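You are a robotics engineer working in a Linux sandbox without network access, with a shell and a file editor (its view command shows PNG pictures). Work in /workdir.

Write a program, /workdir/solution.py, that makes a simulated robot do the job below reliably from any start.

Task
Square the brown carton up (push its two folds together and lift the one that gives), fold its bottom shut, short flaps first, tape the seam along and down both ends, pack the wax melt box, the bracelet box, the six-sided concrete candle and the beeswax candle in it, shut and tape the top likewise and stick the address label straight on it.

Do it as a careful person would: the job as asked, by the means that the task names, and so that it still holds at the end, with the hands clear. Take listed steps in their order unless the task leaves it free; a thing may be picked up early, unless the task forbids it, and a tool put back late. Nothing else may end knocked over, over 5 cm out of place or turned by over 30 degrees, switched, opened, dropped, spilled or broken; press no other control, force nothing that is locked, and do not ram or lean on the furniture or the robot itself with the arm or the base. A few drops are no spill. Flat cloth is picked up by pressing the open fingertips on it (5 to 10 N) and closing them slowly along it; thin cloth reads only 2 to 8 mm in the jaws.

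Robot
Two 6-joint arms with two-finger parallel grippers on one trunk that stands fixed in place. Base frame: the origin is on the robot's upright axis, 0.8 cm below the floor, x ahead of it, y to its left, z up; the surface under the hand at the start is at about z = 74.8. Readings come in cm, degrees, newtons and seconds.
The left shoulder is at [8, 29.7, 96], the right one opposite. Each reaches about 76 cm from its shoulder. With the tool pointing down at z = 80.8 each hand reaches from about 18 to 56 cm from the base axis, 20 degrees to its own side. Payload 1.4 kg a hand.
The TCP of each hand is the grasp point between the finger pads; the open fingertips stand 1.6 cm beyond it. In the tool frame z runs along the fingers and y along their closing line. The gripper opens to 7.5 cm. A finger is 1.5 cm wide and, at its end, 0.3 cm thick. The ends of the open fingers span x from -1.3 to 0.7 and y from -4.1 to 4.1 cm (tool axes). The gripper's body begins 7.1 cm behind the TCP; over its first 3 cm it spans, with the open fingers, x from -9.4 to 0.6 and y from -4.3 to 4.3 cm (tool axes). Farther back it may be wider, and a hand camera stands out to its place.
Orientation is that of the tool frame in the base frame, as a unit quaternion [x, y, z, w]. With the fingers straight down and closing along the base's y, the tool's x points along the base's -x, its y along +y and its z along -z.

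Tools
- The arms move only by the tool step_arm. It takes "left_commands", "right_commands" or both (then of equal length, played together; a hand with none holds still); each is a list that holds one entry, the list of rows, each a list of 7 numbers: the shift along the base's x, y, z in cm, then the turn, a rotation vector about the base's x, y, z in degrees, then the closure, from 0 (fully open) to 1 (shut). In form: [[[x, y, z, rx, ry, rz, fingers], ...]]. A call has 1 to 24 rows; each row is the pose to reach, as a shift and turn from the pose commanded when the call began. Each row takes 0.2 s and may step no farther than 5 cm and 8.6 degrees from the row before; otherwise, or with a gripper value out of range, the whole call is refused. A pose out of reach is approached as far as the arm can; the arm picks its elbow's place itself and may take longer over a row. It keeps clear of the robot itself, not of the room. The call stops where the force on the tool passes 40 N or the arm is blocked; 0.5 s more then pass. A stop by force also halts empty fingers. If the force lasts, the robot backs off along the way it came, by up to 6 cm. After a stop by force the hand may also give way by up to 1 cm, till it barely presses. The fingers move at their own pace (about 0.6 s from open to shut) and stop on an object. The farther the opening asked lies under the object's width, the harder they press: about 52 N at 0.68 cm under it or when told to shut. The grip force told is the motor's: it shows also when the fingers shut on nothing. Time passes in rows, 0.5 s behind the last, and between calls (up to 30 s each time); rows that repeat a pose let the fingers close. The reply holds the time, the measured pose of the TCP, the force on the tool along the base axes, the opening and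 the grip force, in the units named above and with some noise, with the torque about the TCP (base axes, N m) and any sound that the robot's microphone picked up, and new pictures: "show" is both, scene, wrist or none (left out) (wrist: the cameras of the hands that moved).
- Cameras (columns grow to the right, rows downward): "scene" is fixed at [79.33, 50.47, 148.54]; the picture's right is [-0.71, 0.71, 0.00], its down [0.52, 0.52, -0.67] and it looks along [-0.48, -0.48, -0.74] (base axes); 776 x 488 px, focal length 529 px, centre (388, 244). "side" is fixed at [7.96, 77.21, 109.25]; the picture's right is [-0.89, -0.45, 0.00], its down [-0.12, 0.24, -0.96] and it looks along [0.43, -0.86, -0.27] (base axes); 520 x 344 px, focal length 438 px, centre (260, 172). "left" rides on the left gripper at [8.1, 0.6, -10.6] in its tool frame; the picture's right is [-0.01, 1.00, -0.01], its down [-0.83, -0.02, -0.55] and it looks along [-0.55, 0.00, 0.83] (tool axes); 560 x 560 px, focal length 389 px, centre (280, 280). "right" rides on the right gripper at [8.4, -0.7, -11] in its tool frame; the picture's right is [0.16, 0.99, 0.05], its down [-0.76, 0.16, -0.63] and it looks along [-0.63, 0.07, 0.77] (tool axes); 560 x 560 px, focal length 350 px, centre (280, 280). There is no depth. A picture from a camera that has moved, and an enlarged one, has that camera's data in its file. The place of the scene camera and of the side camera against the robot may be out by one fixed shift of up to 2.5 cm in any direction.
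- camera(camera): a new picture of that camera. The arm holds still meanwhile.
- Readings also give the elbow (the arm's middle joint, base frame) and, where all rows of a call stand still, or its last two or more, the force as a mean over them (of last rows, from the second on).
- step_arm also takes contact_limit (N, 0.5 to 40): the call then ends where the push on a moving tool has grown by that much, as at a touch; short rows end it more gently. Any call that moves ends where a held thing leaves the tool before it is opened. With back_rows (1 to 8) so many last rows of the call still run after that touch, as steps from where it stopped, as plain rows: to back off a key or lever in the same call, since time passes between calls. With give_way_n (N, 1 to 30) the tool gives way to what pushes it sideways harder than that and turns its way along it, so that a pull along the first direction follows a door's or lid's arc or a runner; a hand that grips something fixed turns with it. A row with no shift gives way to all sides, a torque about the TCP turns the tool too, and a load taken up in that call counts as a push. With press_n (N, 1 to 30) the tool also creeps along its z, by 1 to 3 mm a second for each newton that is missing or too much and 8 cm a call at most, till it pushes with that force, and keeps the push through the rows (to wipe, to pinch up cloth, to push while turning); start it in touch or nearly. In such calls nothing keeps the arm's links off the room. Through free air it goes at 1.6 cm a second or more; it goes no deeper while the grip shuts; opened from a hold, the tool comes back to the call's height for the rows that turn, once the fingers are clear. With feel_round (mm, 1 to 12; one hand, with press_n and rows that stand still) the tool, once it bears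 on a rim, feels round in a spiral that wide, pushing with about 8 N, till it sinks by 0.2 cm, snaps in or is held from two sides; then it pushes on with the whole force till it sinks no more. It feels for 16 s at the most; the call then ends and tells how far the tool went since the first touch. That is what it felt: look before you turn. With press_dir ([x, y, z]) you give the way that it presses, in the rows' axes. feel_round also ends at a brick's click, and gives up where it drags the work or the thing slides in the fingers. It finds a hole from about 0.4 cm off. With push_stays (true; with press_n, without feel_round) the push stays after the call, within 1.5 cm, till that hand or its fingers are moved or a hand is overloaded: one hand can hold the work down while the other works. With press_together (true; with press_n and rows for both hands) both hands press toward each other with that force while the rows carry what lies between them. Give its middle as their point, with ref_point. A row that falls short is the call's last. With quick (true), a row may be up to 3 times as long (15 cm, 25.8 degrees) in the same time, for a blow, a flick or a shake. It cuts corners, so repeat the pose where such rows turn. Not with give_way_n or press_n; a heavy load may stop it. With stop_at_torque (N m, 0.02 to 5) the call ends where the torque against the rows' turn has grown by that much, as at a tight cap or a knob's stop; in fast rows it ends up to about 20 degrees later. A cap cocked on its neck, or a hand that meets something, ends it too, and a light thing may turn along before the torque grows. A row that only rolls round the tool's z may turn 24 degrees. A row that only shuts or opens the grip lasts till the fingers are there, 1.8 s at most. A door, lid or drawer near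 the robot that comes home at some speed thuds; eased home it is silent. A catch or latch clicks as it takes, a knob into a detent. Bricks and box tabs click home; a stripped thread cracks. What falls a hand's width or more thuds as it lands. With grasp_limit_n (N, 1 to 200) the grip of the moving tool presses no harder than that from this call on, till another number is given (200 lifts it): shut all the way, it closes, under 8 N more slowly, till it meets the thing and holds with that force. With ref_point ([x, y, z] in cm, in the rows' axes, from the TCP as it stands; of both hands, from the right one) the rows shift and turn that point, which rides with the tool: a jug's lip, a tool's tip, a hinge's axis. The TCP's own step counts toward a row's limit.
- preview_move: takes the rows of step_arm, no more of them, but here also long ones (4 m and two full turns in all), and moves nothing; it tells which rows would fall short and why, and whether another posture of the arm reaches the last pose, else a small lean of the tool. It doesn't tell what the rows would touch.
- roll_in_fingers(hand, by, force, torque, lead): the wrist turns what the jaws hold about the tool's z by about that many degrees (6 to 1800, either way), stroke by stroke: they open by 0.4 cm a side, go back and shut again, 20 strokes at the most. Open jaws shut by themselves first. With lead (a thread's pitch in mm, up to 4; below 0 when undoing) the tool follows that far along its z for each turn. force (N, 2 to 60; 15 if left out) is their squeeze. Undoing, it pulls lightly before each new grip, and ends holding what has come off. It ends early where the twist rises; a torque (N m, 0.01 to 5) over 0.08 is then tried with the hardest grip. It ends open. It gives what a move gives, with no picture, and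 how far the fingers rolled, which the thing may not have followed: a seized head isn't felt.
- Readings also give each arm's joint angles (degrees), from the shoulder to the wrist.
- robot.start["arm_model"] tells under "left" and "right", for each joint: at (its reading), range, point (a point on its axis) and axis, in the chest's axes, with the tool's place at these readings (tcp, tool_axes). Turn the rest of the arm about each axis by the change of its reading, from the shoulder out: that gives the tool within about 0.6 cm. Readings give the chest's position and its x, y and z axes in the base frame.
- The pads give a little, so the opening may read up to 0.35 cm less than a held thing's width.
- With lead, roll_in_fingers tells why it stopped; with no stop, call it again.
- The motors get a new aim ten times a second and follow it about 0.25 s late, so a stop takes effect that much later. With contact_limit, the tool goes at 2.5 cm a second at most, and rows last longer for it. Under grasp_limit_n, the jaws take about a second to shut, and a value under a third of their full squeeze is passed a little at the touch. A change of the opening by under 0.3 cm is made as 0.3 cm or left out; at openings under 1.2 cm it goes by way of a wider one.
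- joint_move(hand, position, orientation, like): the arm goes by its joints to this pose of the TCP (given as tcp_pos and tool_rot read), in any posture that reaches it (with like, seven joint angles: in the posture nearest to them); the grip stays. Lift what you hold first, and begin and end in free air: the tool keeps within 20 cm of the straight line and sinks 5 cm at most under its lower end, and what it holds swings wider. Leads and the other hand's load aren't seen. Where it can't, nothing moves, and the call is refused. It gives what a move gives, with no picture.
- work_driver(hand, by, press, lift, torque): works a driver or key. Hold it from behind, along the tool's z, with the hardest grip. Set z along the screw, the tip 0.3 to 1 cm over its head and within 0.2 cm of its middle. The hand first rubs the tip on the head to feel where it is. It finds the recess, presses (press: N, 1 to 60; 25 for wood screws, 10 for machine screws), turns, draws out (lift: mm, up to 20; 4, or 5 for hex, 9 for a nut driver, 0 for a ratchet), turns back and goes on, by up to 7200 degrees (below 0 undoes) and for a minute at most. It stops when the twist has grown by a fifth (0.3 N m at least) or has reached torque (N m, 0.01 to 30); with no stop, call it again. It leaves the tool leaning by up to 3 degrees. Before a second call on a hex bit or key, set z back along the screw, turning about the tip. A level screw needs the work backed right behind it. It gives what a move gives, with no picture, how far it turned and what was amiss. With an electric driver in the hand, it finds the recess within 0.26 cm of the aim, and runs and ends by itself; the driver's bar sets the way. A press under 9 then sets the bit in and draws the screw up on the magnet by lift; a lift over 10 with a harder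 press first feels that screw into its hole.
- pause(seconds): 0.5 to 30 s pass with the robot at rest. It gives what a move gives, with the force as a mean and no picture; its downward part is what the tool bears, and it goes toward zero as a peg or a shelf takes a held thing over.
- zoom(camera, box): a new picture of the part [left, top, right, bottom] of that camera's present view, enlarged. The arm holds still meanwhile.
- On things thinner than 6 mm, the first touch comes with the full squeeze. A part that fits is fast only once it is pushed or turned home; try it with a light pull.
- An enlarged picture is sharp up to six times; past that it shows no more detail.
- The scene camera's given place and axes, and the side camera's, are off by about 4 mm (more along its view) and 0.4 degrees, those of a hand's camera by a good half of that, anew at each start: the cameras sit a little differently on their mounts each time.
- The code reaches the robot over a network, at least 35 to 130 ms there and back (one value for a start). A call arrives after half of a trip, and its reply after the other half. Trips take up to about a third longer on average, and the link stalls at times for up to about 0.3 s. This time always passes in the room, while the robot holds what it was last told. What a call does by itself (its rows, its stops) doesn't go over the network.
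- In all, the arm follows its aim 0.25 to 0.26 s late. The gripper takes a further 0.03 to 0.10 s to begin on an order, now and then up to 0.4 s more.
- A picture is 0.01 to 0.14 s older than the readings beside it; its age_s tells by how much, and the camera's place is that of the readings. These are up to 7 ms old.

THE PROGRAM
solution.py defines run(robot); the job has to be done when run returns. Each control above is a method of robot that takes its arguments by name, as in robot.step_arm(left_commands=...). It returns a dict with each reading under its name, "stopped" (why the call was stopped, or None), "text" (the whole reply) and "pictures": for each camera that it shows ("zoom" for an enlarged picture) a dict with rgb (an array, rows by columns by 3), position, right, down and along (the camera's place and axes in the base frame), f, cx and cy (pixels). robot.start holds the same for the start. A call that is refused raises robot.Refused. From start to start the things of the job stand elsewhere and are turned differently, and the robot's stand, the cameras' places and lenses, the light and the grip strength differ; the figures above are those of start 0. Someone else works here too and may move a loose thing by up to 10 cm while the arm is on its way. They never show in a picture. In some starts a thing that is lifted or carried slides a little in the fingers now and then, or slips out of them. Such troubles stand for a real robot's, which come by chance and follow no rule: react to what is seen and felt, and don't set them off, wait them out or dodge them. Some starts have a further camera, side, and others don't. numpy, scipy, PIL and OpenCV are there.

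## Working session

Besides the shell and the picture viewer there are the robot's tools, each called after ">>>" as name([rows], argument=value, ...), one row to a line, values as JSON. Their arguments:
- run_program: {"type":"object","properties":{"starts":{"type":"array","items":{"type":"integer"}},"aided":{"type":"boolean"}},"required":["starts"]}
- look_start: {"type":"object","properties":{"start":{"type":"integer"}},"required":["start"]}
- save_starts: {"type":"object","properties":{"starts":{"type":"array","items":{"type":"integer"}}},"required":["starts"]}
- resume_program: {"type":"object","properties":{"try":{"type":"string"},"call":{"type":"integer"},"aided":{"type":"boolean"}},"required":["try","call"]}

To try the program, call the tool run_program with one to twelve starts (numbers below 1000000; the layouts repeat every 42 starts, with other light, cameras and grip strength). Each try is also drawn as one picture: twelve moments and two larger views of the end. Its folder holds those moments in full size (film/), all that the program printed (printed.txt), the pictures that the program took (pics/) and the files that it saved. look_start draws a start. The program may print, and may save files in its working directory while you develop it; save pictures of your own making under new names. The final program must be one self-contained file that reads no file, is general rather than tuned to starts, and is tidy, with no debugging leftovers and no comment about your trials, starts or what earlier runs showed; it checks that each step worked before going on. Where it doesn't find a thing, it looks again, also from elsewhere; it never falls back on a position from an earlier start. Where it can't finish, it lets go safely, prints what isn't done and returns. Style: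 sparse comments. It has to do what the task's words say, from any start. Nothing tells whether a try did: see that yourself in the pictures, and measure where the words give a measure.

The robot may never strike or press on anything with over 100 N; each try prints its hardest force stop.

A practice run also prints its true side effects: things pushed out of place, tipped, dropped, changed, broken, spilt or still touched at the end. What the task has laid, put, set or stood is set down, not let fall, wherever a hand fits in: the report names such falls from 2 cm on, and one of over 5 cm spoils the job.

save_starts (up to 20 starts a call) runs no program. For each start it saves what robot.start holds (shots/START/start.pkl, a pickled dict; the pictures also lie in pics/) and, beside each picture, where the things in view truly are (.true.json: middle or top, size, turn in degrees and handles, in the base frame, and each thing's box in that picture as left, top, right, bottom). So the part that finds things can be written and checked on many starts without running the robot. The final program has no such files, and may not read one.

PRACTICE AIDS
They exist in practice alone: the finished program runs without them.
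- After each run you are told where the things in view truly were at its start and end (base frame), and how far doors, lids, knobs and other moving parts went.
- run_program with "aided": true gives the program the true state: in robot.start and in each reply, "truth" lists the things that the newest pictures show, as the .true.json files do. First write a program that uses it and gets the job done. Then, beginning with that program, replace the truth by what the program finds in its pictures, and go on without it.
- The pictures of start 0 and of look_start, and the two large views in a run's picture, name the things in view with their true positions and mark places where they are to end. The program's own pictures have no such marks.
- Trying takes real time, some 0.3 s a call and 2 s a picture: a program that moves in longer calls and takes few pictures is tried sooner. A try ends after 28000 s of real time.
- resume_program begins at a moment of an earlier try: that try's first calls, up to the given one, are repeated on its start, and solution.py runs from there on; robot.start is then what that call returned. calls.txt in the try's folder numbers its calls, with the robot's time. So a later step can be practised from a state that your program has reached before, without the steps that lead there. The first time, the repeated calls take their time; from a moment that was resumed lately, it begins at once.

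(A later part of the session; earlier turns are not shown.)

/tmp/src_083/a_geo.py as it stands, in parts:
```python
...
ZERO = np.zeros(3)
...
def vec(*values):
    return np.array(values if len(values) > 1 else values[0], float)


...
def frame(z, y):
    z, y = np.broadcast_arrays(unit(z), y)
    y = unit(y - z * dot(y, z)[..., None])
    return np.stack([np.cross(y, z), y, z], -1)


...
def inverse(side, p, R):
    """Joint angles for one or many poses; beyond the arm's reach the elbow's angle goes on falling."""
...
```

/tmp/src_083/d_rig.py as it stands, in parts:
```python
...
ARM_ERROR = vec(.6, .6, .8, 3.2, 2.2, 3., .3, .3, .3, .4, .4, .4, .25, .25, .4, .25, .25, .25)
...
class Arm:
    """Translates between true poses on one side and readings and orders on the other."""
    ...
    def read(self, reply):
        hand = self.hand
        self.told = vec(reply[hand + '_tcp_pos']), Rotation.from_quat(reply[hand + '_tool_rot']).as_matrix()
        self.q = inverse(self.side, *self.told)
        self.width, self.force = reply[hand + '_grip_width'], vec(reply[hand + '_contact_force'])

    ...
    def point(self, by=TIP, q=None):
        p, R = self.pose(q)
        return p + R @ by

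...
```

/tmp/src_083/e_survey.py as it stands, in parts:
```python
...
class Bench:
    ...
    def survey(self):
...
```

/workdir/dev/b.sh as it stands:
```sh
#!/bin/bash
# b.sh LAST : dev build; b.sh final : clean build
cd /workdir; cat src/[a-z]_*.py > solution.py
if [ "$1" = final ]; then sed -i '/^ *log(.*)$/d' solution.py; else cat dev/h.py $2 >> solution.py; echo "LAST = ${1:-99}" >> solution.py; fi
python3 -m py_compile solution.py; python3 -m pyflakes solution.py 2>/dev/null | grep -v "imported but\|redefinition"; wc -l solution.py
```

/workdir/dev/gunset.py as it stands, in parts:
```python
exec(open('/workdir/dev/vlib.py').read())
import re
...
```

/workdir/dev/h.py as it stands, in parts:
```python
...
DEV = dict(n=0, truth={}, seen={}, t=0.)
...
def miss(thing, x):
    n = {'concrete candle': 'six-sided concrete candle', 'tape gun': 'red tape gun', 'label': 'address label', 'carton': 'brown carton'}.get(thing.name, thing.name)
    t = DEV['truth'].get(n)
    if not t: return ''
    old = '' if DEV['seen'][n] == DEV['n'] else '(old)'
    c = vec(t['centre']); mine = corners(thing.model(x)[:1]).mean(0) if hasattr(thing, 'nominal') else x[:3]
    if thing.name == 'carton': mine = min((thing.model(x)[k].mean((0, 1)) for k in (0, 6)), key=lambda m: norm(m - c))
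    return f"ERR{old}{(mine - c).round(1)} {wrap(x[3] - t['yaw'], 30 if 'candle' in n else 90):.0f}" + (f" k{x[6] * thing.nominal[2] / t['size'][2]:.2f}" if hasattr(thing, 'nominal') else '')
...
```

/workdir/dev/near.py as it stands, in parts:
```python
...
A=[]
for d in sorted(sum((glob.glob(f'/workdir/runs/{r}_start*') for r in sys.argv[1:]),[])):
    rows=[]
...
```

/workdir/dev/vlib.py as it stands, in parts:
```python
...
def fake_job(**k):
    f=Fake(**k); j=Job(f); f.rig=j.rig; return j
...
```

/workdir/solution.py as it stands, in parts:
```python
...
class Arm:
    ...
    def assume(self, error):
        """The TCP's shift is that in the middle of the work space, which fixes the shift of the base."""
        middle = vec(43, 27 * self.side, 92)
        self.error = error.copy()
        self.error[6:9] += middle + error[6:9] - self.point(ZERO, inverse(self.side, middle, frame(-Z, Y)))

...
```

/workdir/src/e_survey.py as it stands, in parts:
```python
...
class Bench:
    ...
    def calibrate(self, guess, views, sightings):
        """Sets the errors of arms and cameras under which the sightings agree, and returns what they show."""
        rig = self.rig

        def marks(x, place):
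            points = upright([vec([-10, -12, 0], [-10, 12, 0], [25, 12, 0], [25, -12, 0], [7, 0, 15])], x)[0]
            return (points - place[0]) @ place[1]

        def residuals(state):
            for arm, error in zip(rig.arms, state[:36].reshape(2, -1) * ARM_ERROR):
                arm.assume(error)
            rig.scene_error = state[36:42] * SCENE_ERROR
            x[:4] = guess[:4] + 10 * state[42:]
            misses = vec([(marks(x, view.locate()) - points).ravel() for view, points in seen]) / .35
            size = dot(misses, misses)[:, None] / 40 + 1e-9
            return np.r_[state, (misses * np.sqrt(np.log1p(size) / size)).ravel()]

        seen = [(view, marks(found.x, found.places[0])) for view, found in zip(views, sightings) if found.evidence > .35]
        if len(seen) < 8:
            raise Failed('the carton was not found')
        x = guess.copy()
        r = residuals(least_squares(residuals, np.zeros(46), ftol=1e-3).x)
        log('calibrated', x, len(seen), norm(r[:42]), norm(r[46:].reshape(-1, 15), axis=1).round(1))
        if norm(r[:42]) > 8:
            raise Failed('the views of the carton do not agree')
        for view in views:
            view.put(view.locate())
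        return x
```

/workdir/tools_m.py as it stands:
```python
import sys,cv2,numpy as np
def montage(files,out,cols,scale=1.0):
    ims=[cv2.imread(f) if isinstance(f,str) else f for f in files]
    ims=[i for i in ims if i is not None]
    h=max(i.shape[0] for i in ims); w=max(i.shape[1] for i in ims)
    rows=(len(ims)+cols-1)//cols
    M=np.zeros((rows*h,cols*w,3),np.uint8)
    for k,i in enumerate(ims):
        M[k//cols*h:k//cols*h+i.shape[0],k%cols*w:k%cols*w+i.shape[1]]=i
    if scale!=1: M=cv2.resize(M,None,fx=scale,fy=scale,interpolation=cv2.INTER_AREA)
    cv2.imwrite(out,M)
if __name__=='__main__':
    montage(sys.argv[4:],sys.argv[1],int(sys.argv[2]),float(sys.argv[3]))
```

```bash
cd /workdir; head -c 1500 dev/vlib.py; cp solution.py /tmp/sol_a.py; sed -e 's/^ARM_ERROR = .*/ARM_ERROR = vec(.4, .55, .4, 3.2, 1.7, 2.5, .2, .2, .2, .35, .35, .35, .25, .25, .35, .2, .2, .2)/' -e 's/middle = vec(43, 27 \* self.side, 92)/middle = vec(41, 27 * self.side, 80)/' solution.py > /tmp/sol_b.py; diff /tmp/sol_a.py /tmp/sol_b.py | wc -l
```

```text
import pickle,sys,glob,time,os,json
sys.path.insert(0,'/workdir')
from tools_m import montage
for f in sorted(glob.glob('/workdir/src/[a-z]_*.py'))+['/workdir/dev/h.py']: exec(compile(open(f).read(),f,'exec'))
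Rig.move=_move
def log(*a): print(DEV['n'],*a)
def bright(rgb):
    g=np.log(0.5)/np.log(np.clip(rgb.mean()/255,.1,.5)); return (255*(rgb[...,::-1]/255.)**g).astype(np.uint8)
def draw(v,shapes,tag='',screens=()):
    im=bright(v.rgb); im[~v.free]=im[~v.free]*[1,.6,.6]
    for shape in shapes:
        i,j,t=v.samples(shape,screens,5); V=corners(shape)
        for u in v.project(V[i]+t*(V[j]-V[i])): cv2.circle(im,tuple(int(a) for a in np.clip(u*8,-1e5,1e5)),7,(0,255,0),-1,cv2.LINE_AA,3)
    cv2.putText(im,tag,(5,25),0,.8,(0,255,255),2); return im
def crop(v,shape,size=380,pad=12,tag=''):
    u=v.project(corners(shape)); c=(u.min(0)+u.max(0))/2; r=(u.max(0)-u.min(0)).max()/2+pad; k=size/2/r
    im=cv2.warpAffine(bright(v.rgb),np.array([[k,0,size/2-k*c[0]],[0,k,size/2-k*c[1]]]),(size,size),flags=cv2.INTER_CUBIC)
    i,j,t=v.samples(shape,(),7/k); V=corners(shape)
    for u in (v.project(V[i]+t*(V[j]-V[i]))-c)*k+size/2: cv2.circle(im,tuple(int(a) for a in np.clip(u*8,-1e5,1e5)),8,(0,255,0),-1,cv2.LINE_AA,3)
    cv2.putText(im,tag,(3,16),0,.5,(0,255,255),1); return im
def true_flat(T):
    C=T['brown carton']; c=vec(C['centre']); return vec(c[0],c[1],c[2]-.18,C['yaw'],2.1)
def records(d):
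    L=[]
    with open(d+'/rec.pkl','rb') as g:
        while 1:
            try: L.appe8
```

```bash
cd /workdir; cat > /tmp/cal_eval2.py <<'E'
import sys
exec(open('/workdir/dev/vlib.py').read())
if sys.argv[1]=='b':
    ARM_ERROR[:] = vec(.4, .55, .4, 3.2, 1.7, 2.5, .2, .2, .2, .35, .35, .35, .25, .25, .35, .2, .2, .2)
    def assume(self, error):
        middle = vec(41, 27 * self.side, 80)
        self.error = error.copy()
        self.error[6:9] += middle + error[6:9] - self.point(ZERO, inverse(self.side, middle, frame(-Z, Y)))
    Arm.assume=assume
out=[]
def log(*a): out.append(' '.join(map(str,a)))
for d in sys.argv[2:]:
    out.clear(); DEV['truth'].clear()
    j=fake_job(d='/workdir/runs/'+d)
    try: j.survey()
    except Exception as e: print(d,'EXC',repr(e)[:80])
    print(d[9:], miss(j.carton,j.carton.x), [o.split(']')[1].split('[')[0][:7] for o in out if o.startswith('calibrated')], ' | '.join(o.split('ERR')[1].replace('(old)','').split(']')[0] for o in out if 'ERR' in o), 'j4 %.1f %.1f'%(j.left.error[3],j.right.error[3]), flush=True)
E
S="083_start26 083_start27 083_start66 083_start68 083_start70 083_start72 083_start87 083_start88 083_start90 083_start91"
(timeout 560 python3 /tmp/cal_eval2.py a $S > /tmp/ca.txt 2>&1 &); timeout 560 python3 /tmp/cal_eval2.py b $S > /tmp/cb.txt 2>&1; sleep 5; paste -d'\n' /tmp/ca.txt /tmp/cb.txt | sed 's/  */ /g' | cut -c1-220
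```

```text
26 ERR[-0.2 -0. -0.1] -0 [' 13 2.8', ' 13 2.8'] [-0.1 -0. -0.1 | [-0.1 -0.1 -0. | [-0. 0. -0.1 | [ 0.1 0. -0.2 | [-0.4 -0.2 -0.1 | [ 0.1 -0.1 -0.1 j4 2.8 -0.8
26 ERR[-0.1 -0. -0.1] -0 [' 13 3.0', ' 13 3.0'] [-0. 0. -0.1 | [-0. -0. -0.1 | [ 0.1 0. -0.2 | [ 0. 0. -0.1 | [-0.3 -0.2 -0.1 | [ 0.1 -0.1 -0.1 j4 2.9 -0.6
27 ERR[-0.1 0.1 0.1] 0 [' 12 4.6', ' 13 4.5'] [0.3 0.2 0.1 | [0.3 0.3 0.2 | [-0.2 0.2 0.1 | [-0.3 0.1 0.1 | [-0.2 0.2 -0. | [-0.3 0.3 0.1 j4 2.0 10.5
27 ERR[-0. 0.1 0.1] 0 [' 12 5.0', ' 13 4.8'] [0.3 0.3 0.1 | [0.3 0.4 0.2 | [-0.1 0.2 0.2 | [-0.2 0.1 0.2 | [-0.2 0.2 -0. | [-0.3 0.2 0.1 j4 2.1 10.6
66 ERR(old)[-0.2 0. 0.2] -1 [' 13 3.0', ' 13 3.0'] [-0.3 0.2 0.2 | [-0.3 0.1 0.3 | [-0. -0. 0.1 | [-0.1 0.2 0.3 | [-0.1 0.2 0.3 | [-0. 0.3 0.2 j4 2.7 1.3
66 ERR(old)[-0.2 0. 0.2] -1 [' 13 3.4', ' 13 3.4'] [-0.2 0.2 0.2 | [-0.3 0.1 0.3 | [-0. -0.1 0.1 | [-0. 0.2 0.3 | [-0.1 0.2 0.3 | [-0. 0.2 0.2 j4 3.0 1.5
68 ERR[-0.3 0. 0. ] -0 [' 13 2.6', ' 13 2.6'] [-0.3 0.2 0.1 | [-0.1 0.1 0.1 | [-0.3 -0.1 -0. | [-0.2 -0.1 -0.1 | [-0.6 -0.2 -0. | [-0.2 -0. 0. j4 2.3 -0.6
68 ERR[-0.2 0. 0. ] -0 [' 13 2.8', ' 13 2.9'] [-0.2 0.2 0.1 | [-0.1 0.2 0.1 | [-0.2 -0.1 -0. | [-0. -0.1 -0.1 | [-0.5 -0.2 0. | [-0.1 -0. 0.1 j4 2.6 -0.6
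70 ERR[-0.1 0.1 0.5] -0 [' 13 3.5', ' 13 3.5'] [-0.1 0.1 0.4 | [-0.2 0.1 0.4 | [-0.2 0. 0.4 | [-0. 0.1 0.4 | [-0.1 0.1 0.4 | [-0.1 0.1 0.4 j4 2.2 0.3
70 ERR[-0.1 0. 0.5] -0 [' 13 3.7', ' 13 3.7'] [-0.2 0.1 0.4 | [-0.3 0.1 0.4 | [-0.2 -0. 0.4 | [-0.2 0. 0.4 | [-0. 0.1 0.4 | [-0.1 0.1 0.5 j4 2.6 0.4
72 ERR(old)[-0.1 -0.1 0.2] -0 [' 12 2.7', ' 13 2.8'] [-0.1 0. 0.2 | [-0.2 -0.1 0. | [-0. -0.1 -0. | [-0.1 -0.1 0.1 | [-0. -0.1 0.1 | [ 0. -0.1 0.2 j4 2.0 -1.9
72 ERR(old)[-0.1 -0.1 0.2] -0 [' 12 2.8', ' 13 3.0'] [-0.1 0. 0.2 | [-0.2 -0.1 0.1 | [-0. -0.1 0. | [-0.1 -0.1 0.1 | [-0. -0.1 0.2 | [ 0. -0.1 0.2 j4 2.2 -1.7
87 ERR[-0.2 -0.1 0. ] -0 [' 13 4.1', ' 13 4.0'] [0. 0. 0.2 | [ 0.1 -0. 0. | [-0.2 -0.1 -0.1 | [-0.5 -0.3 0.1 | [-0.3 -0.2 0. | [-0.2 -0.1 0. j4 1.7 -1.3
87 ERR[-0.1 0. 0. ] 0 [' 13 4.6', ' 13 4.5'] [0.1 0.1 0.2 | [0.1 0.1 0.1 | [-0.2 -0.1 -0.1 | [-0.5 -0.2 0.1 | [-0.3 -0.1 0. | [-0.2 -0.1 0. j4 1.9 -1.0
88 ERR[ 0.3 0.1 -0.2] -0 [' 13 3.6', ' 13 3.6'] [ 0.3 -0.2 -0.3 | [ 0.3 -0. -0.2 | [ 0.1 0. -0.3 | [ 0.2 0. -0.4 | [ 0.2 0.4 -0.3 | [ 0.2 0.2 -0.2 j4 -0.1 1.4
88 ERR[ 0.3 0.1 -0.2] -0 [' 13 4.0', ' 13 4.0'] [ 0.2 -0.1 -0.3 | [ 0.2 -0. -0.2 | [ 0.1 0. -0.2 | [ 0.2 0. -0.4 | [ 0.2 0.3 -0.2 | [ 0.2 0.2 -0.2 j4 0.2 1.5
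90 ERR[ 0.1 0.1 -0. ] 0 [' 13 2.7', ' 13 2.8'] [-0.1 0.2 -0. | [ 0.1 0.3 -0.1 | [-0. 0.2 -0.1 | [-0.2 0.3 -0.1 | [ 0. 0.1 -0. | [-0. 0.4 -0. j4 -1.6 2.3
90 ERR[ 0.1 0.1 -0. ] 0 [' 13 2.9', ' 13 3.0'] [-0. 0.2 -0. | [ 0.1 0.2 -0.1 | [ 0. 0.2 -0.1 | [-0.1 0.2 -0.1 | [ 0.1 0.1 -0. | [ 0.1 0.3 -0. j4 -1.4 2.5
91 ERR[-0.1 -0.1 -0. ] -0 [' 13 4.1', ' 13 3.6'] [0.1 0.1 0.1 | [0. 0.1 0. | [-0.2 -0.1 0. | [-0.1 -0.1 -0.1 | [-0.2 -0.2 -0. | [-0.1 0.1 -0. j4 2.7 -3.5
91 ERR[-0.2 -0.1 0. ] -0 [' 13 4.3', ' 13 3.8'] [0.1 0.1 0.2 | [0. 0.2 0. | [-0.4 -0.2 0. | [-0.2 -0.1 -0.1 | [-0.3 -0.1 0. | [-0.2 0.1 0. j4 2.8 -3.6
```

```bash
cd /workdir; dev/b.sh; rm -rf /tmp/src_084; cp -r src /tmp/src_084; df -h /workdir | tail -1
```

```text
2486 solution.py
/dev/vda        252G   12G   70G  14% /
```

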